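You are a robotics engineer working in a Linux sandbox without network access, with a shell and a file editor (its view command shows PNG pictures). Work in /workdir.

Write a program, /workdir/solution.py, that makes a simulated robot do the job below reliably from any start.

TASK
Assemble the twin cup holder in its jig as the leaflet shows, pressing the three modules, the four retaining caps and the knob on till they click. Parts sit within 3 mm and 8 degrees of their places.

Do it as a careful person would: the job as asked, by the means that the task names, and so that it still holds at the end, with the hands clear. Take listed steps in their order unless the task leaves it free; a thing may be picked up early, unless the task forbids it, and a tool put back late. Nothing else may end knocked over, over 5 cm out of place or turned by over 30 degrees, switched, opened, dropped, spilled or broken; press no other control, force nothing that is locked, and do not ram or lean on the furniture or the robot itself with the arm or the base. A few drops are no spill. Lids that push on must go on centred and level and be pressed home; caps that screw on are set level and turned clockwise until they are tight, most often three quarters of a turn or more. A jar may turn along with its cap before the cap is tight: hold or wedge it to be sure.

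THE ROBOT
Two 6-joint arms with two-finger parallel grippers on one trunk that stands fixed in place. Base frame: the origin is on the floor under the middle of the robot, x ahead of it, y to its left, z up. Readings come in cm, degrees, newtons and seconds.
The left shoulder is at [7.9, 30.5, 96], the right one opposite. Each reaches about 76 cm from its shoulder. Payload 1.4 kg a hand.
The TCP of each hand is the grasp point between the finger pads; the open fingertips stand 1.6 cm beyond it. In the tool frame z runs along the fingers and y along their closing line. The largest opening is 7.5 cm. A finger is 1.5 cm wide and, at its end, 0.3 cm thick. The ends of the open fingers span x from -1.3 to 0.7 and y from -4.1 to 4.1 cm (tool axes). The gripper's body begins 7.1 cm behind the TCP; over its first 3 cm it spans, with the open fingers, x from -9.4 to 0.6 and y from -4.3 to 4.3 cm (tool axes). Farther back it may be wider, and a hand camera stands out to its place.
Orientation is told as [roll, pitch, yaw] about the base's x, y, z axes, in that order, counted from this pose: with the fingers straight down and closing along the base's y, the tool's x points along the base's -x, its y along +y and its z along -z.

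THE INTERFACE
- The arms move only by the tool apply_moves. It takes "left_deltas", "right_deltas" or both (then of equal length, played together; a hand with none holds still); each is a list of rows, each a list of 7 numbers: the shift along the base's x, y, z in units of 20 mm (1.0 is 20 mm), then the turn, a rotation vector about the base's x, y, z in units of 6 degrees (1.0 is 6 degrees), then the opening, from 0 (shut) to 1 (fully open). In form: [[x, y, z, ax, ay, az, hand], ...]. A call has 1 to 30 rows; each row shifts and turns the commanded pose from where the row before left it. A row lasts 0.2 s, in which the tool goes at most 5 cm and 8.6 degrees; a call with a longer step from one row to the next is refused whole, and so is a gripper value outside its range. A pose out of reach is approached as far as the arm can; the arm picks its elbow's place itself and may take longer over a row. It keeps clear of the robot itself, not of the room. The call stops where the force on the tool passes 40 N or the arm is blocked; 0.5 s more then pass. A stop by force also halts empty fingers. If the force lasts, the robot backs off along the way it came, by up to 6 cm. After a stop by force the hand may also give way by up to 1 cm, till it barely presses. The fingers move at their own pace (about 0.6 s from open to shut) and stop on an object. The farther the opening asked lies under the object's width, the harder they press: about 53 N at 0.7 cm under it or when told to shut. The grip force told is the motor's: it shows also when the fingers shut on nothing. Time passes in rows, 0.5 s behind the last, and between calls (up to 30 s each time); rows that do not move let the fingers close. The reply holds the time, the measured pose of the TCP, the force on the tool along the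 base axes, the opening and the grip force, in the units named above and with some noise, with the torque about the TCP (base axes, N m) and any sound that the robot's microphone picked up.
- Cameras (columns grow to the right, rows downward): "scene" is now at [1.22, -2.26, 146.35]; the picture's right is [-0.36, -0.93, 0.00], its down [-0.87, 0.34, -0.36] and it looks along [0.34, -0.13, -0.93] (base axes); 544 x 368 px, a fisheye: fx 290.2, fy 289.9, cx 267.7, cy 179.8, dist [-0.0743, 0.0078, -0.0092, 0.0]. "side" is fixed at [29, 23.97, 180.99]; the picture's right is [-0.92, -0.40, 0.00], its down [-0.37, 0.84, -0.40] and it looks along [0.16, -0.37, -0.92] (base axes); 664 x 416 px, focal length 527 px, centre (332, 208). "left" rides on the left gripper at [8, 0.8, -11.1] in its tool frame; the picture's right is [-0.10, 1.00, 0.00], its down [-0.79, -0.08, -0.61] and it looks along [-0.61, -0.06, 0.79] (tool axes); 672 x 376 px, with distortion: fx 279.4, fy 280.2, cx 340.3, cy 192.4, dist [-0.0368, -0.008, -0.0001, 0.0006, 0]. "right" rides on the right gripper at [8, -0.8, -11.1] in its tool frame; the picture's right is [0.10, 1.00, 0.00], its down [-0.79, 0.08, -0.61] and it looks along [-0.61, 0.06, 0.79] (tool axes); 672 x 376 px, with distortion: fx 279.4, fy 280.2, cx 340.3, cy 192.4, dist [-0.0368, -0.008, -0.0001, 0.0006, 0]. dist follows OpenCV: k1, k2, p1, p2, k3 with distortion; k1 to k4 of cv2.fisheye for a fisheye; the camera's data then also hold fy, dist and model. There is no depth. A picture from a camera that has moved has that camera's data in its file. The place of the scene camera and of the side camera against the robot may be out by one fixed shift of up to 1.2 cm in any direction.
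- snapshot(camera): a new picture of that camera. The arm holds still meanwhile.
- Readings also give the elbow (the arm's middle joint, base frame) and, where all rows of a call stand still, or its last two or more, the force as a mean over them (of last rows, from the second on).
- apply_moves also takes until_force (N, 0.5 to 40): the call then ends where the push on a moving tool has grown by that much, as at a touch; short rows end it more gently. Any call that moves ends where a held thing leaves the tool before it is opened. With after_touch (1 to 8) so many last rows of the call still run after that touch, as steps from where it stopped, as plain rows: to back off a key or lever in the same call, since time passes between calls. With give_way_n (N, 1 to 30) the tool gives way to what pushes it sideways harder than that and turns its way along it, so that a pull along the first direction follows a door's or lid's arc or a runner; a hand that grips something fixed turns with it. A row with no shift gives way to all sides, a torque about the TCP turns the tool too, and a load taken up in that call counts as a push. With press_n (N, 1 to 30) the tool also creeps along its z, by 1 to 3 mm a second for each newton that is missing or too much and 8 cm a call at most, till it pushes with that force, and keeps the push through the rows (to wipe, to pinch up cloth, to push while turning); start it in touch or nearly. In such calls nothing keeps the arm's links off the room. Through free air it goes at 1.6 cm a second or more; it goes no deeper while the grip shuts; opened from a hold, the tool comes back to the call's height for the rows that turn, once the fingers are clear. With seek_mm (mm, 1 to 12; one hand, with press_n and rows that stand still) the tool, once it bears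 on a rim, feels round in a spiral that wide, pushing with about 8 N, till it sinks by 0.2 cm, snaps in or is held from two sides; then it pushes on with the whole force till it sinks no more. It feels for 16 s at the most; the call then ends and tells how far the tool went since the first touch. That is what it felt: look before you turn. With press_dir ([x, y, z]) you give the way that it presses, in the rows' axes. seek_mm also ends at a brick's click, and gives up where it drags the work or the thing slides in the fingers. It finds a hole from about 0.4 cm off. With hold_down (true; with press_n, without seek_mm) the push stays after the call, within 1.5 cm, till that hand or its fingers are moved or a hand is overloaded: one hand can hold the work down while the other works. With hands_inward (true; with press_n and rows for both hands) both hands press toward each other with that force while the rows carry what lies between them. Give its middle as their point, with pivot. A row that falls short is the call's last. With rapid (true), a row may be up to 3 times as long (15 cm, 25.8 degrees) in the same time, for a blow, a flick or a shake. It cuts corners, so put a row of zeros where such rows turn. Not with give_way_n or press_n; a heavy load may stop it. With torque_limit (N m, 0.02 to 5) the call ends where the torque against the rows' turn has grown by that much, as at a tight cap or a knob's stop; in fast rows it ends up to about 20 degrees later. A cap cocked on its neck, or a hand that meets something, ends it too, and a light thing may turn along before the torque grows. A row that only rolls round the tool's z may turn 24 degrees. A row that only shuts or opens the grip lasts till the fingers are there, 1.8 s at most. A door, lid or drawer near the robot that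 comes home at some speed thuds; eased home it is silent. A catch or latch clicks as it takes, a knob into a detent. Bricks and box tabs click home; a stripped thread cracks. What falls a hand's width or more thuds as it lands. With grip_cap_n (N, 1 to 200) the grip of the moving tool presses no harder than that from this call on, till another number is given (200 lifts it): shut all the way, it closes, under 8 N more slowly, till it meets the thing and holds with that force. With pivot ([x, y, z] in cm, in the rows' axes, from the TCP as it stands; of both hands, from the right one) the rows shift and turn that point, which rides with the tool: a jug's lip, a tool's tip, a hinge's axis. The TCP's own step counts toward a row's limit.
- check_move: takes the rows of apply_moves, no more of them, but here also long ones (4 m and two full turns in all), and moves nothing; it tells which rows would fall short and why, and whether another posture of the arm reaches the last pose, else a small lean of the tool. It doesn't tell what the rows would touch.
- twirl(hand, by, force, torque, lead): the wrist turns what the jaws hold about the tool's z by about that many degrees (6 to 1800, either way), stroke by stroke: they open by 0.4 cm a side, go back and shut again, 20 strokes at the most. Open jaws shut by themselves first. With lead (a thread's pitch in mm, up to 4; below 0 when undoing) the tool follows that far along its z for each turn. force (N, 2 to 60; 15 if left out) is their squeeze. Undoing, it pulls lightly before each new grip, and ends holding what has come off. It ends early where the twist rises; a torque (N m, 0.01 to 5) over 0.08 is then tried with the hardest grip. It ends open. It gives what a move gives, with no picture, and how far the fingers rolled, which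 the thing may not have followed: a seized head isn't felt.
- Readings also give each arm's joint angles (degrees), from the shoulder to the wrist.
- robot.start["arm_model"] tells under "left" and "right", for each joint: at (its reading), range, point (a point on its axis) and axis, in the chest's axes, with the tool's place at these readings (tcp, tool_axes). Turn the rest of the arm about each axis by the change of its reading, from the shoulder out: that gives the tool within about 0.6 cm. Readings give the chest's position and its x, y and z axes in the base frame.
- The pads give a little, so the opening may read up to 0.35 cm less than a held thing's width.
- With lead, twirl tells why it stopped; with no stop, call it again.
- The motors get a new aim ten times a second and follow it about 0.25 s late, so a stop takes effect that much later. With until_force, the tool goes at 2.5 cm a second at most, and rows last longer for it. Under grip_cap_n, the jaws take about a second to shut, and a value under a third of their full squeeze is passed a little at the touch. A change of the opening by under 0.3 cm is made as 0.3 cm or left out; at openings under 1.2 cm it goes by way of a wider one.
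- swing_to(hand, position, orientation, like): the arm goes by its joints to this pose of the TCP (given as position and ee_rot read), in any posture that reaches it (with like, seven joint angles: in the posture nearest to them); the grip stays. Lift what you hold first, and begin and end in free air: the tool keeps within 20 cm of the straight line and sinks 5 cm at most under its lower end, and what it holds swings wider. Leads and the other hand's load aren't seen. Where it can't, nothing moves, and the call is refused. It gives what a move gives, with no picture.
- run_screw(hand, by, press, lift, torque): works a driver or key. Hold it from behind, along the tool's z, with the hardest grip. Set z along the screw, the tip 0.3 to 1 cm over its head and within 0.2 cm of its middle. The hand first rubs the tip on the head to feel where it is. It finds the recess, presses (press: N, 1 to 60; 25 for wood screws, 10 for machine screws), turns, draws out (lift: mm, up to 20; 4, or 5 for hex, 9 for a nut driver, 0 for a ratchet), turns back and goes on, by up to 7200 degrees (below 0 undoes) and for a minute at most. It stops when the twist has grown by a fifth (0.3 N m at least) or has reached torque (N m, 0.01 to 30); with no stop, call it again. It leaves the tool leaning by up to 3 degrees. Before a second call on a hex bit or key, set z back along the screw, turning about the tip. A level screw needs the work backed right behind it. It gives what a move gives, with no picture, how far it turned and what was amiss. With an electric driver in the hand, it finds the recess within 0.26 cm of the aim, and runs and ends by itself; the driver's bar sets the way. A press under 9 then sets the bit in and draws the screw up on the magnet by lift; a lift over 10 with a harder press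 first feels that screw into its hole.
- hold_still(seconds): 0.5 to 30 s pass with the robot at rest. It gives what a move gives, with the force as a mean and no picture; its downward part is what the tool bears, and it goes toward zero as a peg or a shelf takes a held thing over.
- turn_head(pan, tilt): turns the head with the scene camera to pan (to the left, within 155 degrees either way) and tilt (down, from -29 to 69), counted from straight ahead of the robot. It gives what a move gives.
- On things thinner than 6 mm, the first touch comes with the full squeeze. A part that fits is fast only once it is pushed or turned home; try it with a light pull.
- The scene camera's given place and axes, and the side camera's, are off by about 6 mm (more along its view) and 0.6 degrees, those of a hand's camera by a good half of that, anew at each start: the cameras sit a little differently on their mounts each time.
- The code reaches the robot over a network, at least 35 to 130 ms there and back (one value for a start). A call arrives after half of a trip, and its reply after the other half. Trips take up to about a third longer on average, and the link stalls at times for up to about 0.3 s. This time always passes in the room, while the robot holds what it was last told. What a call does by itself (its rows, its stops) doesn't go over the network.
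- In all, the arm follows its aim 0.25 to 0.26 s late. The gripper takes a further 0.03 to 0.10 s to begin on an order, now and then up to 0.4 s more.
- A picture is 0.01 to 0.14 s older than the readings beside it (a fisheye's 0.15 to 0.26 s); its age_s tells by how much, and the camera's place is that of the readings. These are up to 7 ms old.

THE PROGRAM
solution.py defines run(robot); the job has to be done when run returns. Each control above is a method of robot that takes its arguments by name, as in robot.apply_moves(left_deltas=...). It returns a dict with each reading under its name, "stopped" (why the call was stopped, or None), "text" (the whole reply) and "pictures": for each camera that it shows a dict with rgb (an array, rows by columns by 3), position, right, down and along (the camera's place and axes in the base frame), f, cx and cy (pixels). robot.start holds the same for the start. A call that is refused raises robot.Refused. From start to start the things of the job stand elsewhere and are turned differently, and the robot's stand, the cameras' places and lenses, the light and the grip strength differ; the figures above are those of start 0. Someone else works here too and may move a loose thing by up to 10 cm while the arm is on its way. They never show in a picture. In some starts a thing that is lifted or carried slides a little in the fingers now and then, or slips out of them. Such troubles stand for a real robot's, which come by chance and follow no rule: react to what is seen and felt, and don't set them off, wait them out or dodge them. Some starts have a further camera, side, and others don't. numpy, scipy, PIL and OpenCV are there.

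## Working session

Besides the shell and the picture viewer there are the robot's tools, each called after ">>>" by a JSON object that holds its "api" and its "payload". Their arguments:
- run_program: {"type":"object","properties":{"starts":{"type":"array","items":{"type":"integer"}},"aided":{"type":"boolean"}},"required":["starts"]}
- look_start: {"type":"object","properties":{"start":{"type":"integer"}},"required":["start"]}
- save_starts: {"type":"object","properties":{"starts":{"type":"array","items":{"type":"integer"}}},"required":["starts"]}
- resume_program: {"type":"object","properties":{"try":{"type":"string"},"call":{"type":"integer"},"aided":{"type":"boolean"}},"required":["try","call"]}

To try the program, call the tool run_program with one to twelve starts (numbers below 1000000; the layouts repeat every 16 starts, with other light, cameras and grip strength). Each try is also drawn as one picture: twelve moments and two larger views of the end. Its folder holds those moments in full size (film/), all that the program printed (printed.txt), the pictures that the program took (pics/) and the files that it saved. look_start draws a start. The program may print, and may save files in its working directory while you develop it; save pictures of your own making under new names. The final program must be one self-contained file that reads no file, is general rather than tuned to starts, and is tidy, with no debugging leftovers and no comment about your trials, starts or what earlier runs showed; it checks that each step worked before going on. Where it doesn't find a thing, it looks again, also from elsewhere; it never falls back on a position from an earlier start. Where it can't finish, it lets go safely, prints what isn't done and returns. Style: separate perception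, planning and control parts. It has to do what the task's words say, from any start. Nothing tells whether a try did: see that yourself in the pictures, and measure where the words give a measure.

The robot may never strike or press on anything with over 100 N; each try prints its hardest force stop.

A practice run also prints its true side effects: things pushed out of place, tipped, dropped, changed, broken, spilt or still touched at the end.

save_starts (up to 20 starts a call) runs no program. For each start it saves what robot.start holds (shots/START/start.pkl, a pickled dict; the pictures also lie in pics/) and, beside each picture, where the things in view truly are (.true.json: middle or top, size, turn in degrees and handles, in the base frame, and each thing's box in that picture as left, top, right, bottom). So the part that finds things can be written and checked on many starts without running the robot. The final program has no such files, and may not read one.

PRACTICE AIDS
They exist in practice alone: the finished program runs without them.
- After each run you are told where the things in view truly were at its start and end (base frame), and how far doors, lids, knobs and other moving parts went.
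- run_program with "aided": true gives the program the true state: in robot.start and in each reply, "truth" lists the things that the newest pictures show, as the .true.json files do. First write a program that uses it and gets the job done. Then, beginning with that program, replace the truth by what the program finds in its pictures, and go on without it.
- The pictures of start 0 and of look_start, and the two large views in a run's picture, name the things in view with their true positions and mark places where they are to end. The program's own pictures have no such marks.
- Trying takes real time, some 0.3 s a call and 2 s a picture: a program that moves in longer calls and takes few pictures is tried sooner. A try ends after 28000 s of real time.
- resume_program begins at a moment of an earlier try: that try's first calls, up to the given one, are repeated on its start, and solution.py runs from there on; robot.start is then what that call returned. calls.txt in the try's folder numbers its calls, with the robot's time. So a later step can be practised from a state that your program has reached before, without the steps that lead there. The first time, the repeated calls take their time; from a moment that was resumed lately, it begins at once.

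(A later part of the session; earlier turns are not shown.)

View /tmp/a.png

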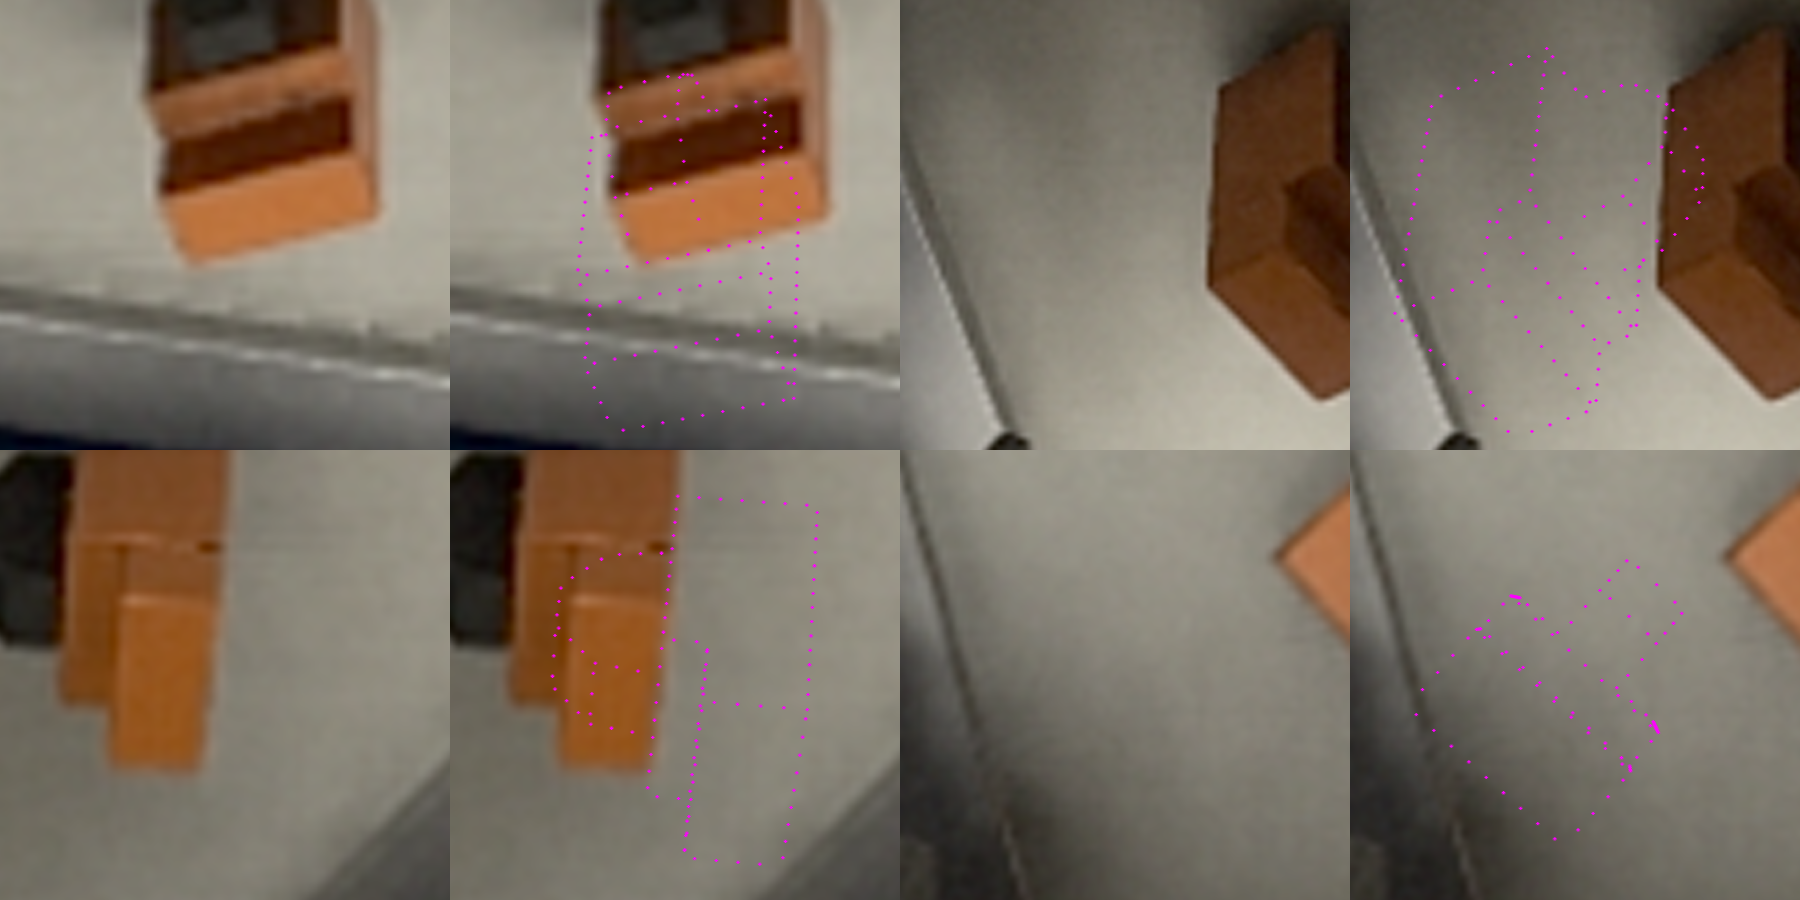

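```bash
cd /workdir; ls; ls dev dev/src runs
```

```text
dev
pics
runs
shots
solution.py
start0
dev:
__pycache__
build.py
ctl0.py
dv.py
em.py
hb.pkl
hb.py
kin0.py
lib.py
mosaic.py
rec.py
shots.py
src
t.py
vis0.py

dev/src:
10_geometry.py
20_shapes.py
25_robot.py
40_edges.py

runs:
002_start0
003_start0
004_start0
005_start0
006_start0
007_start0
```

```bash
cd /workdir/dev; for f in src/*.py; do echo "=== $f"; cat $f; done
```

```text
=== src/10_geometry.py
"""Assembles the twin cup holder in its jig, in the order of the leaflet.

The file has five parts: geometry and models, perception, planning, control, and the job itself.
Lengths are in cm and angles in degrees unless a name says otherwise; poses are 4 x 4 matrices.
"""
import itertools
from dataclasses import dataclass, field

import cv2
import numpy as np
from scipy.spatial.transform import Rotation

# ======================================================================================
# Geometry
# ======================================================================================

DEG = np.pi / 180
X_AXIS, Y_AXIS, Z_AXIS = np.eye(3)
TABLE_Z = 74.0
norm = np.linalg.norm


def pose(rotation=None, position=(0, 0, 0)):
    """Pose (or stack of poses) from rotation and position."""
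    rotation = np.eye(3) if rotation is None else np.asarray(rotation)
    position = np.asarray(position, float)
    out = np.zeros(np.broadcast_shapes(rotation.shape[:-2], position.shape[:-1]) + (4, 4))
    out[..., :3, :3], out[..., :3, 3], out[..., 3, 3] = rotation, position, 1
    return out


def shift(x=0.0, y=0.0, z=0.0):
    return pose(None, (x, y, z))


def inverse(m):
    back = np.swapaxes(m[..., :3, :3], -1, -2)
    return pose(back, -(back @ m[..., :3, 3:])[..., 0])


def carry(m, points):
    """Points moved by a pose, or by each pose of a stack."""
    points = np.asarray(points, float)
    if points.ndim == 1:
        return m[..., :3, :3] @ points + m[..., :3, 3]
    offset = m[:3, 3] if m.ndim == 2 else m[..., None, :3, 3]
    return points @ np.swapaxes(m[..., :3, :3], -1, -2) + offset


def rot(axis, angle):
    """Rotation (or stack of rotations) about the coordinate axis with that index."""
    angle = np.asarray(angle, float) * DEG
    i, j = (axis + 1) % 3, (axis + 2) % 3
    out = np.zeros(angle.shape + (3, 3))
    out[..., axis, axis] = 1
    out[..., i, i] = out[..., j, j] = np.cos(angle)
    out[..., j, i] = np.sin(angle)
    out[..., i, j] = -out[..., j, i]
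    return out


def turn(vector):
    return Rotation.from_rotvec(np.asarray(vector, float) * DEG).as_matrix()


def turn_of(rotation):
    return Rotation.from_matrix(rotation).as_rotvec() / DEG


def nudge(m, step):
    """Pose shifted by step[:3] and turned about its origin by step[3:], in the outer axes."""
    return pose(turn(step[3:]) @ m[:3, :3], m[:3, 3] + step[:3])


def gap(a, b):
    """The step that nudges pose b onto pose a."""
    return np.r_[a[:3, 3] - b[:3, 3], turn_of(a[:3, :3] @ b[:3, :3].T)]


def lifted(m, height):
    return shift(z=height) @ m


def unit(v):
    v = np.asarray(v, float)
    return v / np.maximum(norm(v, axis=-1, keepdims=True), 1e-12)


def heading(m):
    return np.arctan2(m[1, 0], m[0, 0]) / DEG


=== src/20_shapes.py
# ======================================================================================
# Models: shapes
# ======================================================================================

def rectangle(x0, x1, y0, y1):
    return np.array([(x0, y0), (x1, y0), (x1, y1), (x0, y1)], float)


def arc(radius, start, end, centre=(0, 0), step=7.5):
    angles = np.linspace(start, end, int(np.ceil(abs(end - start) / step)) + 1) * DEG
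    return np.c_[np.cos(angles), np.sin(angles)] * radius + centre


def circle(radius, centre=(0, 0), step=7.5):
    return arc(radius, 0, 360, centre, step)[:-1]


def rounded(half_x, half_y, radius):
    corners = [(1, 1), (-1, 1), (-1, -1), (1, -1)]
    return np.vstack([arc(radius, 90 * k, 90 * k + 90, (u * (half_x - radius), v * (half_y - radius)), 15)
                      for k, (u, v) in enumerate(corners)])


class Prism:
    """An outline with holes (all counter-clockwise), drawn out along z from low to high."""

    def __init__(self, outline, low, high, colour, holes=(), frame=None, spacing=0.2, rims="both"):
        self.loops = [np.asarray(outline, float)] + [np.asarray(h, float)[::-1] for h in holes]
        self.low, self.high, self.colour = low, high, colour
        self.frame = np.eye(4) if frame is None else frame
        self.spacing, self.rims = spacing, rims
        self.corner = self.loops[0].min(0) - 1.0
        size = self.loops[0].max(0) + 1.0 - self.corner
        self.cell = max(size.max() / 700, 0.015)
        solid = np.zeros((size[::-1] / self.cell).astype(int) + 1, np.uint8)
        cv2.fillPoly(solid, [np.int32((loop - self.corner) / self.cell * 16) for loop in self.loops], 1, shift=4)
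        outside, inside = (cv2.distanceTransform(m, cv2.DIST_L2, 5) for m in (1 - solid, solid))
        self.field = (outside - inside + solid) * self.cell

    def distance(self, points):
        """Signed distance of points (in the shape's frame) from the prism."""
        local = (points - self.frame[:3, 3]) @ self.frame[:3, :3]
        cells = (local[..., :2] - self.corner) / self.cell
        inner = np.clip(cells, 0, np.array(self.field.shape[::-1]) - 1)
        index = (inner + 0.5).astype(int)
        flat = self.field[index[..., 1], index[..., 0]] + norm(cells - inner, axis=-1) * self.cell
        return np.maximum(flat, np.maximum(self.low - local[..., 2], local[..., 2] - self.high))

    def edges(self):
        """Rows of point, tangent, the normals of the two faces that meet there, and 1 if the edge is round."""
        rows = []
        levels = {"both": ((self.high, 1), (self.low, -1)), "top": ((self.high, 1),)}[self.rims]
        count = max(2, int((self.high - self.low) / self.spacing))
        heights = self.low + (np.arange(count) + 0.5) / count * (self.high - self.low)
        for loop in self.loops:
            sides = np.roll(loop, -1, 0) - loop
            lengths = norm(sides, axis=1)
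            normals = np.c_[sides[:, 1], -sides[:, 0], 0 * lengths] / lengths[:, None]
            ends = np.cumsum(lengths)
            places = np.arange(self.spacing / 2, ends[-1], self.spacing)
            for place, k in zip(places, np.searchsorted(ends, places)):
                along = sides[k] / lengths[k]
                point = loop[k] + along * (place - ends[k] + lengths[k])
                rows += [[*point, z, *along, 0, *normals[k], 0, 0, up, 0] for z, up in levels]
            for k, point in enumerate(loop if self.rims == "both" else ()):
                smooth = normals[k] @ normals[k - 1] > 0.9
                rows += [[*point, z, 0, 0, 1, *normals[k], *normals[k - 1], smooth] for z in heights]
        rows = np.array(rows, float)
        rows[:, :12] = (rows[:, :12].reshape(-1, 4, 3) @ self.frame[:3, :3].T).reshape(-1, 12)
        rows[:, :3] += self.frame[:3, 3]
        return rows

    def vertices(self):
        return carry(self.frame, np.vstack([np.c_[self.loops[0], np.full(len(self.loops[0]), z)]
                                            for z in (self.low, self.high)]))


class Shape:
    """A rigid body made of prisms, with the edges that a camera can see of it."""

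    def __init__(self, *prisms):
        self.prisms = prisms
        self.vertices = np.vstack([p.vertices() for p in prisms])
        self.centre = (self.vertices.min(0) + self.vertices.max(0)) / 2
        self.radius = norm(self.vertices - self.centre, axis=1).max()
        rows = np.vstack([p.edges() for p in prisms])
        # Edges that lie within the body or in a flat part of its skin don't show.
        first, second = rows[:, 6:9], rows[:, 9:12]
        probes = [rows[:, :3] + 0.05 * v for v in (first + second, first - second, second - first)]
        buried = np.array([self.distance(p) < 0 for p in probes])
        rows = rows[~buried[0] & (buried[1] == buried[2]) | (rows[:, 12] > 0) & ~buried[0]]
        self.points, self.tangents = rows[:, :3], rows[:, 3:6]
        self.normals, self.round = rows[:, 6:12].reshape(-1, 2, 3), rows[:, 12] > 0

    def distance(self, points):
        return np.min([p.distance(points) for p in self.prisms], axis=0)

    def hides(self, points, eye):
        """Which of the points the body hides from the eye (all in the shape's frame)."""
        rays = unit(eye - points)
        middle = ((self.centre - points) * rays).sum(1)
        chord = self.radius ** 2 - (norm(self.centre - points, axis=1) ** 2 - middle ** 2)
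        near = np.flatnonzero((chord > 0) & (middle > -self.radius))
        hidden = np.zeros(len(points), bool)
        travelled = np.maximum(middle[near] - np.sqrt(chord[near]), 0.08)
        end = middle[near] + np.sqrt(chord[near])
        for _ in range(40):
            if not len(near):
                break
            free = self.distance(points[near] + rays[near] * travelled[:, None])
            hidden[near] = free < -0.02
            travelled = travelled + np.maximum(free, 0.06)
            going = ~hidden[near] & (travelled < end)
            near, travelled, end = near[going], travelled[going], end[going]
        return hidden

    def seen_edges(self, eye):
        """Indices of the edge points that show from the eye."""
        facing = (self.normals * unit(eye - self.points)[:, None]).sum(2) > 0
        index = np.flatnonzero(np.where(self.round, facing[:, 0] != facing[:, 1], facing.any(1)))
        return index[~self.hides(self.points[index], eye)]


=== src/25_robot.py
# ======================================================================================
# Models: the robot
# ======================================================================================
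# Joints are counted alike for both arms: azimuth, shoulder, elbow, wrist pitch, wrist side, roll.

HANDS = ("left", "right")
SIDE = {"left": 1, "right": -1}
BASE = {hand: np.array([6.0, 30.0 * side, 96.0]) for hand, side in SIDE.items()}
SHOULDER_OUT, UPPER_ARM, FOREARM, WRIST, HAND, TCP_OUT = 2.0, 26.4, 25.22, 7.4, 16.64, 4.39
ELBOW_STRAIGHT = 13.79
JOINT_LOW = np.array([-148, -88, ELBOW_STRAIGHT, -88, -88, -118.0])
JOINT_HIGH = np.array([148, 118, 175, 88, 88, 118.0])
STIFFNESS = np.array([80, 80, 80, 10, 10, 10.0]) * DEG      # N m per degree
FINGERS_DOWN = np.diag([-1.0, 1.0, -1.0])
MAX_OPENING = 7.5
TIP = np.array([0.08, 0.0, 1.6])                            # middle of the fingertips, in the tool frame


def links(hand, q):
    """Shoulder, elbow, pitch joint and wrist centre, the frame of the wrist link, and the tool's pose."""
    azimuth, shoulder, elbow, pitch, side, roll = np.moveaxis(np.asarray(q, float), -1, 0)
    plane = rot(2, azimuth)
    p1 = BASE[hand] + plane[..., 0] * SHOULDER_OUT
    p2 = p1 + (plane @ rot(1, shoulder))[..., 2] * UPPER_ARM
    p3 = p2 + (plane @ rot(1, shoulder + elbow - ELBOW_STRAIGHT))[..., 2] * FOREARM
    wrist = plane @ rot(1, shoulder + elbow + pitch - 180)
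    p4 = p3 - wrist[..., 2] * WRIST
    palm = wrist @ rot(0, side) @ rot(2, roll)
    return (p1, p2, p3, p4), wrist, pose(palm @ FINGERS_DOWN, p4 + palm @ np.array([-TCP_OUT, 0, -HAND]))


def forward(hand, q):
    return links(hand, q)[2]


def backward(hand, tool):
    """Joint angles for a tool pose or a stack of them; NaN where it is out of reach."""
    palm = tool[..., :3, :3] @ FINGERS_DOWN
    centre = tool[..., :3, 3] - palm @ np.array([-TCP_OUT, 0, -HAND]) - BASE[hand]
    azimuth = np.arctan2(centre[..., 1], centre[..., 0]) / DEG
    rest = rot(2, -azimuth) @ palm
    side = np.arcsin(np.clip(-rest[..., 1, 2], -1, 1))
    lean = np.arctan2(rest[..., 0, 2], rest[..., 2, 2])
    roll = np.arctan2(rest[..., 1, 0], rest[..., 1, 1])
    out = np.hypot(centre[..., 0], centre[..., 1]) - SHOULDER_OUT + WRIST * np.sin(lean)
    up = centre[..., 2] + WRIST * np.cos(lean)
    with np.errstate(invalid="ignore"):
        bend = np.arccos((out ** 2 + up ** 2 - UPPER_ARM ** 2 - FOREARM ** 2) / (2 * UPPER_ARM * FOREARM))
    shoulder = np.arctan2(out, up) - np.arctan2(FOREARM * np.sin(bend), UPPER_ARM + FOREARM * np.cos(bend))
    elbow = bend + ELBOW_STRAIGHT * DEG
    return np.stack([azimuth * DEG, shoulder, elbow, lean + np.pi - shoulder - elbow, side, roll], -1) / DEG


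def joint_axes(hand, q):
    """A point on each joint's axis and its direction, the wrist link's frame, and the tool's pose."""
    (p1, p2, p3, p4), wrist, tool = links(hand, q)
    across = wrist[..., 1]
    axes = np.stack([Z_AXIS + 0 * across, across, across, across, wrist[..., 0], -tool[..., :3, 2]], -2)
    return np.stack([BASE[hand] + 0 * p1, p1, p2, p3, p4, p4], -2), axes, wrist, tool


def torques_for(hand, q, force, point):
    """Joint torques (N m) with which the arm puts that force on a point."""
    points, axes, _, _ = joint_axes(hand, q)
    return (np.cross(point - points, force) * axes).sum(-1) / 100


def weight_torques(hand, q):
    """Rough torques (N m) of the arm's own weight about its joints."""
    points, axes, wrist, tool = joint_axes(hand, q)
    p1, p2, p3, p4 = (points[..., k, :] for k in range(1, 5))
    masses = ((1.47, (p1 + p2) / 2), (0.98, (p2 + p3) / 2), (0.47, p3 - 5.5 * wrist[..., 2]), (0.4, p4),
              (0.6, carry(tool, [-3.4, 0, -8.6])))
    total = np.zeros(np.shape(q))
    for last, (mass, centre) in enumerate(masses, 2):
        moment = np.cross(centre[..., None, :] - points, -9.81 * mass * Z_AXIS)
        total[..., :last] += (moment * axes).sum(-1)[..., :last] / 100
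    return total


def camera_mount(hand):
    """Nominal pose of the hand's camera in the tool frame."""
    angles = [90 + 7.08 * SIDE[hand], -37.56, 4.32 * SIDE[hand]]
    return pose(Rotation.from_euler("zyx", angles, degrees=True).as_matrix(), (8.0, 0.8 * SIDE[hand], -11.1))


def attitude(yaw, lean=0.0, sideways=0.0):
    """Tool axes with the fingers down, turned by yaw and leaning away from the hand's camera."""
    return rot(2, yaw) @ rot(1, -np.asarray(lean, float)) @ rot(0, sideways) @ FINGERS_DOWN


=== src/40_edges.py
# ======================================================================================
# Perception: pictures and edge fitting
# ======================================================================================

class Picture:
    """One camera picture with its lens model and the camera's pose in the base frame."""

    def __init__(self, data, where=None):
        self.rgb = np.ascontiguousarray(data["rgb"])
        self.size = np.array(self.rgb.shape[1::-1])
        self.focal = np.array([data["f"], data.get("fy", data["f"])])
        self.middle = np.array([data["cx"], data["cy"]])
        self.lens, self.dist = data.get("model"), data.get("dist")
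        told = pose(np.array([data["right"], data["down"], data["along"]]).T, data["position"])
        self.pose = told if where is None else where
        self.tone = np.log(self.rgb.astype(np.float32) + 25)
        self.covered = np.zeros(self.rgb.shape[:2], np.uint8)

    def _distort(self, flat):
        x, y = flat[..., 0], flat[..., 1]
        r2 = x * x + y * y
        if self.lens == "fisheye":
            r = np.sqrt(r2) + 1e-9
            t = np.arctan(r)
            return flat * (t * (1 + sum(k * t ** (2 * i + 2) for i, k in enumerate(self.dist))) / r)[..., None]
        if self.lens == "radial":
            k1, k2, p1, p2, k3 = self.dist
            q = np.minimum(r2, 3.5)
            scale = 1 + q * (k1 + q * (k2 + q * k3))
            return np.stack([x * scale + 2 * p1 * x * y + p2 * (r2 + 2 * x * x),
                             y * scale + p1 * (r2 + 2 * y * y) + 2 * p2 * x * y], -1)
        return flat

    def project(self, points):
        local = (points - self.pose[:3, 3]) @ self.pose[:3, :3]
        return self._distort(local[..., :2] / np.maximum(local[..., 2:], 1e-2)) * self.focal + self.middle

    def rays(self, pixels):
        """Directions in the base frame along which the pixels look."""
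        wanted = (np.asarray(pixels, float) - self.middle) / self.focal
        flat = wanted.copy()
        for _ in range(30):
            flat += wanted - self._distort(flat)
        return unit(np.concatenate([flat, np.ones_like(flat[..., :1])], -1) @ self.pose[:3, :3].T)

    def at_height(self, pixels, height):
        rays, eye = self.rays(pixels), self.pose[:3, 3]
        return eye + rays * (height - eye[2]) / np.minimum(rays[..., 2:], -1e-3)

    def shows(self, pixels, border=3):
        """Which pixels lie in the picture and off the robot's own hand."""
        inside = ((pixels > border) & (pixels < self.size - 1 - border)).all(-1)
        index = np.clip(pixels + 0.5, 0, self.size - 1).astype(int)
        return inside & (self.covered[index[..., 1], index[..., 0]] == 0)

    def sample(self, image, pixels, method=cv2.INTER_LINEAR):
        grid = pixels.astype(np.float32).reshape(len(pixels), -1, 2)
        values = cv2.remap(image, grid[..., 0], grid[..., 1], method, borderMode=cv2.BORDER_REPLICATE)
        return values.reshape(pixels.shape[:-1] + image.shape[2:])

    def normals(self, points, tangents):
        """Pixels of edge points, and the unit normals of the edges in the picture."""
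        pixels = self.project(points)
        along = unit(self.project(points + 0.01 * tangents) - pixels)
        return pixels, along[..., ::-1] * (1, -1)

    def edge_strength(self, pixels, normals, reach):
        """Offsets along the normals, and how fast tone and colour change there."""
        offsets = np.arange(-reach - 1, reach + 1.01, 0.5)
        line = pixels[:, None] + offsets[:, None] * normals[:, None]
        along = (normals[:, ::-1] * (1, -1))[:, None]
        profile = sum(self.sample(self.tone, line + k * along, cv2.INTER_CUBIC) for k in (-1, 0, 1)) / 3
        slope = (profile[:, 4:] - profile[:, :-4]) / 2
        grey = slope.mean(2)
        return offsets[2:-2], np.sqrt(grey ** 2 + 2 * ((slope - grey[..., None]) ** 2).mean(2))

    def find_edges(self, pixels, normals, reach):
        """For each point the offset of the likeliest edge along its normal, and that edge's strength."""
        offsets, strength = self.edge_strength(pixels, normals, reach)
        peaks = np.zeros_like(strength)
        inner = strength[:, 1:-1]
        peaks[:, 1:-1] = inner * ((inner > strength[:, :-2]) & (inner >= strength[:, 2:]))
        best = (np.sqrt(peaks) * np.exp(-(offsets / reach) ** 2)).argmax(1).clip(1, len(offsets) - 2)
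        row = np.arange(len(pixels))
        before, peak, after = (strength[row, best + k] for k in (-1, 0, 1))
        fine = 0.25 * (before - after) / np.minimum(before - 2 * peak + after, -1e-9)
        return offsets[best] + np.clip(fine, -0.5, 0.5), peaks[row, best]


@dataclass
class Fit:
    pose: np.ndarray
    support: float = 0.0        # share of the edges in view that the picture bears out
    count: int = 0              # edge points in view
    information: np.ndarray = None


EDGE_FLOOR = 0.018


def edges_in_view(picture, shape, where, others=()):
    """Indices of the shape's edge points that neither it nor the other (shape, pose) pairs hide."""
    eye = picture.pose[:3, 3]
    index = shape.seen_edges(carry(inverse(where), eye))
    index = index[picture.shows(picture.project(carry(where, shape.points[index])))]
    for other, there in others:
        into = inverse(there)
        index = index[~other.hides(carry(into @ where, shape.points[index]), carry(into, eye))]
    return index


def spread(shifts, turns, axes=None):
    """Information matrix of a pose known to these deviations, along the given axes."""
    root = np.diag(1 / np.r_[np.broadcast_to(shifts, 3), np.broadcast_to(turns, 3)])
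    if axes is not None:
        root = root @ np.kron(np.eye(2), axes.T)
    return root.T @ root


def fit_edges(picture, shape, start, prior, others=(), reaches=(6, 4, 3, 2, 2), expected=None):
    """Pose at which the shape's edges best match the picture; prior holds it to the expected pose."""
    expected = start if expected is None else expected
    now, index = start, ()
    for count, reach in enumerate(reaches):
        if count in (0, 2):
            index = edges_in_view(picture, shape, now, others)
        if len(index) < 8:
            return Fit(start)
        points = carry(now, shape.points[index])
        pixels, normals = picture.normals(points, shape.tangents[index] @ now[:3, :3].T)
        offsets, strength = picture.find_edges(pixels, normals, reach)
        by_point = np.stack([((picture.project(points + 0.01 * axis) - pixels) * normals).sum(1) / 0.01
                             for axis in np.eye(3)], 1)
        slopes = np.c_[by_point, np.cross(points - now[:3, 3], by_point) * DEG]
        trust = np.clip(strength / EDGE_FLOOR - 0.6, 0, 2) / 2 / (0.5 + 0.1 * reach) ** 2
        step, strayed = np.zeros(6), gap(now, expected)
        for width in (1.0, 0.5, 0.3, 0.2, 0.2):
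            weights = trust / (1 + ((offsets - slopes @ step) / (width * reach)) ** 2)
            information = slopes.T @ (slopes * weights[:, None])
            step = np.linalg.solve(information + prior, slopes.T @ (weights * offsets) - prior @ strayed)
        now = nudge(now, step)
    borne_out = (np.abs(offsets - slopes @ step) < 0.7) & (strength > EDGE_FLOOR)
    return Fit(now, borne_out.mean(), len(index), information)
```

```bash
cd /workdir/dev; for f in rec.py shots.py dv.py build.py ctl0.py em.py t.py; do echo "=== $f"; cat $f; done
```

```text
=== rec.py
"""Development wrapper: records every call and reply to log.pkl."""
import pickle, time, atexit
class Rec:
    def __init__(s, robot):
        s._r=robot; s.start=robot.start; s.Refused=robot.Refused; s.log=[('start',{},robot.start,0.0)]; s.t0=time.time()
        s.f=open('log.pkl','wb'); pickle.dump(s.log[0],s.f); s.n=0
    def __getattr__(s,name):
        fn=getattr(s._r,name)
        def call(**kw):
            s.n+=1
            r=fn(**kw)
            q=dict(r)
            pickle.dump((name,kw,q,time.time()-s.t0),s.f); s.f.flush()
            return r
        return call
    def note(s,tag,**kw):
        pickle.dump(('note:'+tag,kw,{},time.time()-s.t0),s.f); s.f.flush()
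def load(path):
    out=[]
    with open(path+'/log.pkl','rb') as f:
        while True:
            try: out.append(pickle.load(f))
            except (EOFError,pickle.UnpicklingError): return out
=== shots.py
import rec, numpy as np
def shots(run):
    """(tag, picture, last reading, note) for every snapshot of a run."""
    out=[]; last=None; tag=''; nk={}
    for n,kw,r,t in rec.load('/workdir/runs/'+run):
        if n.startswith('note:'): tag=n[5:]; nk=kw
        elif n=='snapshot': out.append(dict(tag=tag,cam=kw['camera'],pic=r['pictures'][kw['camera']],r=last,note=nk,truth=r.get('truth')))
        elif 't' in r: last=r
    return out
=== dv.py
"""Development helpers."""
import sys; sys.path.insert(0,'/workdir/dev')
from lib import *
from shots import shots
import rec, pickle, time
np.set_printoptions(precision=2,suppress=True,linewidth=170)
def gam(im,g=0.6): return (255*(im/255.)**g).astype('u1')
def save(im,f='/tmp/a.png'): cv2.imwrite(f,np.ascontiguousarray(im[...,::-1]))
def told(r,h): return pose(Rotation.from_euler('xyz',r[h+'_ee_rot'],degrees=True).as_matrix()@FINGERS_DOWN,r[h+'_position'])
def tiles(ims,cols):
    ims=list(ims)
    while len(ims)%cols: ims.append(ims[0]*0)
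    return np.vstack([np.hstack(ims[i:i+cols]) for i in range(0,len(ims),cols)])
def crop(pic,centre,half,size=300,marks=(),text='',g=.7):
    """zoomed crop round a 3-D point; marks: list of (points3d, colour)"""
    c=pic.project(np.array(centre,float)); w=half*280/norm(centre-pic.pose[:3,3]); k=size/(2*w)
    M=np.array([[k,0,size/2-k*c[0]],[0,k,size/2-k*c[1]]]); im=cv2.warpAffine(gam(pic.rgb,g),M,(size,size),flags=cv2.INTER_CUBIC)
    for P,col in marks:
        if len(P):
            for u in pic.project(P)@M[:,:2].T+M[:,2]:
                if np.abs(u).max()<5000: cv2.circle(im,(int(u[0]*8),int(u[1]*8)),8,col,-1,cv2.LINE_AA,3)
    for i,t in enumerate(text.split('\n')): cv2.putText(im,t,(3,12+13*i),0,.42,(255,255,0),1,cv2.LINE_AA)
    return im
def marks(pic,shape,where,col=(255,0,255),others=()): return (carry(where,shape.points[edges_in_view(pic,shape,where,others)]),col)
=== build.py
import sys,glob
src=''.join(open(f).read() for f in sorted(glob.glob('/workdir/dev/src/*.py')))
open('/workdir/dev/lib.py','w').write(src)
if len(sys.argv)>1:
    extra='' if sys.argv[1]=='final' else '\n'+open(f'/workdir/dev/{sys.argv[1]}.py').read()
    open('/workdir/solution.py','w').write(src.rstrip('\n')+'\n'+extra)
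=== ctl0.py
from kin0 import *
class Arm:
    def __init__(s,robot,h):
        s.robot,s.h=robot,h; s.read(robot.start); s.cmd=s.M.copy(); s.open=1.
        s.up=np.array([.42,1.25,1.05,.7,.5,.6]); s.dn=-np.array([.42,1.4,1.05,1.0,.55,.65]); s.lag=np.zeros(6)
        s.hist=[]
    def read(s,r):
        s.r=r; s.M=pose(r,s.h); q=ik(s.h,s.M); c=canon(s.h,r[s.h+'_joint angles']); s.q=c if q is None else np.clip(q,c-.05,c+.05)
    def follow(s,qs,rest=1,**kw):
        rows=[]; prev=s.q; qc=ik(s.h,s.cmd); lag=(qc-s.q) if qc is not None else np.zeros(6); q0=s.q
        for q in qs:
            st=q-prev; mov=np.abs(st)>0.02
            lag=np.where(mov,np.where(st>0,s.up,s.dn),lag); prev=np.where(mov,q,prev)
            N=fk(s.h,prev+lag); dp=N[:3,3]-s.cmd[:3,3]; dr=Rot.from_matrix(N[:3,:3]@s.cmd[:3,:3].T).as_rotvec()/D
            n=int(max(np.linalg.norm(dp)/4.9,np.linalg.norm(dr)/8.5))+1
            rows+=[[float(v) for v in np.r_[dp/2/n,dr/6/n,s.open]]]*n; s.cmd=N
        rows+=[[0,0,0,0,0,0,s.open]]*rest
        for i in range(0,len(rows),30):
            r=s.robot.apply_moves(**{s.h+'_deltas':rows[i:i+30]},**kw); s.read(r)
            if r['stopped']: print('STOP',r['stopped']); break
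        s.hist.append((q0,qs[-1],s.q,ik(s.h,s.cmd),len(qs)))
        return r
    def joint(s,q,rest=1):
        a,b=fk(s.h,s.q),fk(s.h,q)
        n=int(max(np.linalg.norm(a[:3,3]-b[:3,3])/2.5,np.abs(q-s.q).max()/5,Rot.from_matrix(a[:3,:3]@b[:3,:3].T).magnitude()/D/5))+1
        if n>2: n+=2
        u=np.arange(1,n+1)/n
        if n>2: u=0.5*u+0.5*(1-np.cos(np.pi*u))/2
        return s.follow([s.q+(q-s.q)*t for t in u],rest)
def ok(q): return q is not None and (q>LO+2).all() and (q<HI-2).all() and q[2]>28
CAM={h:T(Rot.from_euler('zyx',[90+7.05*SG[h],-37.55,4.3*SG[h]],degrees=True).as_matrix(),[8,.8*SG[h],-11.1]) for h in SG}
def tool(yaw,tilt,side=0): return rz(yaw*D)@ry(-tilt*D)@rx(side*D)@R0
=== em.py
import sys; sys.path.insert(0,'/workdir/dev')
from hb import *
from ctl0 import CAM
def frames(h,c):
    a,s,e,w,v,r=np.asarray(c)*D
    A=rz(a); p0=np.array([6,30*SG[h],96.]); p1=p0+A@[L0,0,0]; p2=p1+A@ry(s)@[0,0,L1]; p3=p2+A@ry(s+e-EO*D)@[0,0,L2]
    B=A@ry(s+e+w-np.pi); p4=p3+B@[0,0,-L3]; C=B@rx(v)@rz(r)
    return [p0,p1,p2,p3,p4,p4],[A[:,2],A[:,1],A[:,1],A[:,1],B[:,0],C[:,2]],B,C
def grav(h,c):
    P,Ax,B,C=frames(h,c)
    m=[(1,1.47,(P[1]+P[2])/2),(2,.98,(P[2]+P[3])/2),(3,.47,P[3]+B@[0,0,-5.5]),(4,.4,P[4]+C@[0,0,-1]),(5,.6,P[4]+C@[-1.,0,-8])]
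    return np.array([sum(np.cross((x-P[j])/100,[0,0,-9.81*mm])@Ax[j] for k,mm,x in m if k>=j) for j in range(6)])
if __name__=='__main__':
    P,Ms,good=pickle.load(open('/workdir/dev/hb.pkl','rb')); S=[s for s in shots('005_start0') if s['tag']=='house']; h='right'
    hist=pickle.load(open('/workdir/runs/005_start0/hist.pkl','rb'))[h]
    Q=[ik(h,pose(s['r'],h)) for s in S]; G=np.array([grav(h,q) for q in Q]); print(G.mean(0),G.std(0))
    Dr=[]
    for q in Q:
        x=min(hist,key=lambda x:np.abs(x[2]-q).sum()); Dr.append(np.sign(x[2]-x[0]))
    def fit(use):
        def res(v,raw=False):
            H=T(rz(v[3]*D),v[:3]); o=[]
            for q,g,d,M in zip(Q,G,Dr,Ms):
                dq=v[4:10]+('g' in use)*v[16:22]*g+('d' in use)*v[22:28]*d+('s' in use)*v[28:34]*np.tanh(g/.03)
                E=fk(h,q+dq); C=E@CAM[h]@exp6(np.r_[v[10:13],v[13:16]*D]); W=C@M
                Wt=W@inv(H)@E
                o.append(np.r_[Wt[:3,3]-E[:3,3],Rot.from_matrix(W[:3,:3]@H[:3,:3].T).as_rotvec()/D])
            o=np.array(o)
            if raw: return o
            return np.r_[(o/[.05,.05,.05,.2,.2,.2]).ravel(),v[4:10]/2,v[10:16]/.3,v[16:]/2]
        r=least_squares(res,np.r_[51,-17,80,-92.5,np.zeros(30)]); v=r.x
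        print(use,'rms',res(v,True).std(0),'H',v[:4],'\n off',v[4:10],'cam',v[10:16],'\n g',v[16:22],'d',v[22:28],'s',v[28:34])
    for u in ('','g','gd','gs','gsd'): fit(u)
    Hs=np.array([np.r_[x[1]-x[0],x[2]-x[1],x[3]-x[2],x[4]] for x in hist if x[3] is not None])
    for nm,k in (('big',Hs[:,18]>2),('small',Hs[:,18]<=2)):
        for j in range(6):
            print(nm,j,*[f'{"+" if s>0 else "-"} n{m.sum()} lag {np.mean(Hs[m,12+j]):.2f}±{np.std(Hs[m,12+j]):.2f}' for s in (1,-1) for m in [k&(Hs[:,j]*s>(1 if nm=='big' else .1))] if m.sum()])
=== t.py
from dv import *
S=shots('005_start0'); off=np.array([-.2,-.8,.7,5.2,.97,2.68])
SIDEWAYS=pose(np.array([[1,0,0],[0,0,-1],[0,1,0.]]))
def finger(p):
    return Shape(Prism([(-.65,0),(p['b'],0),(p['b'],p['h']),(p['t'],p['h']),(p['t'],2.9),(-.65,2.9)],-.9,.9,'orange',frame=SIDEWAYS),
      Prism([(p['b'],p['z0']),(p['x1'],p['z1']),(1.65,p['z2']),(1.65,p['z3']),(p['x1'],p['z4']),(p['b'],p['z5'])],-p['w'],p['w'],'black',frame=SIDEWAYS))
P=dict(b=.65,h=2.1,t=.25,z0=.1,x1=1.25,z1=.2,z2=.7,z3=1.3,z4=1.8,z5=1.9,w=.35)
sh=finger(P); ims=[]
for s in S:
    if s['tag']!='finger': continue
    pic=Picture(s['pic'],forward('right',backward('right',told(s['r'],'right'))+off)@camera_mount('right'))
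    best=None
    for dx,dy in itertools.product((-.4,0,.4),repeat=2):
        W=pose(rot(2,28+180),[38.9+dx,-21.6+dy,74])@shift(-.5)
        t=time.time(); f=fit_edges(pic,sh,W,spread([.5,.5,.3],[1,1,5]))
        if best is None or f.support>best.support: best=f
    f=best; print(f.support,f.count,f.pose[:3,3],turn_of(f.pose[:3,:3]),time.time()-t)
    c=carry(f.pose,sh.centre); ims+=[crop(pic,c,2.2,450),crop(pic,c,2.2,450,[marks(pic,sh,f.pose)])]
save(tiles(ims,4))
```

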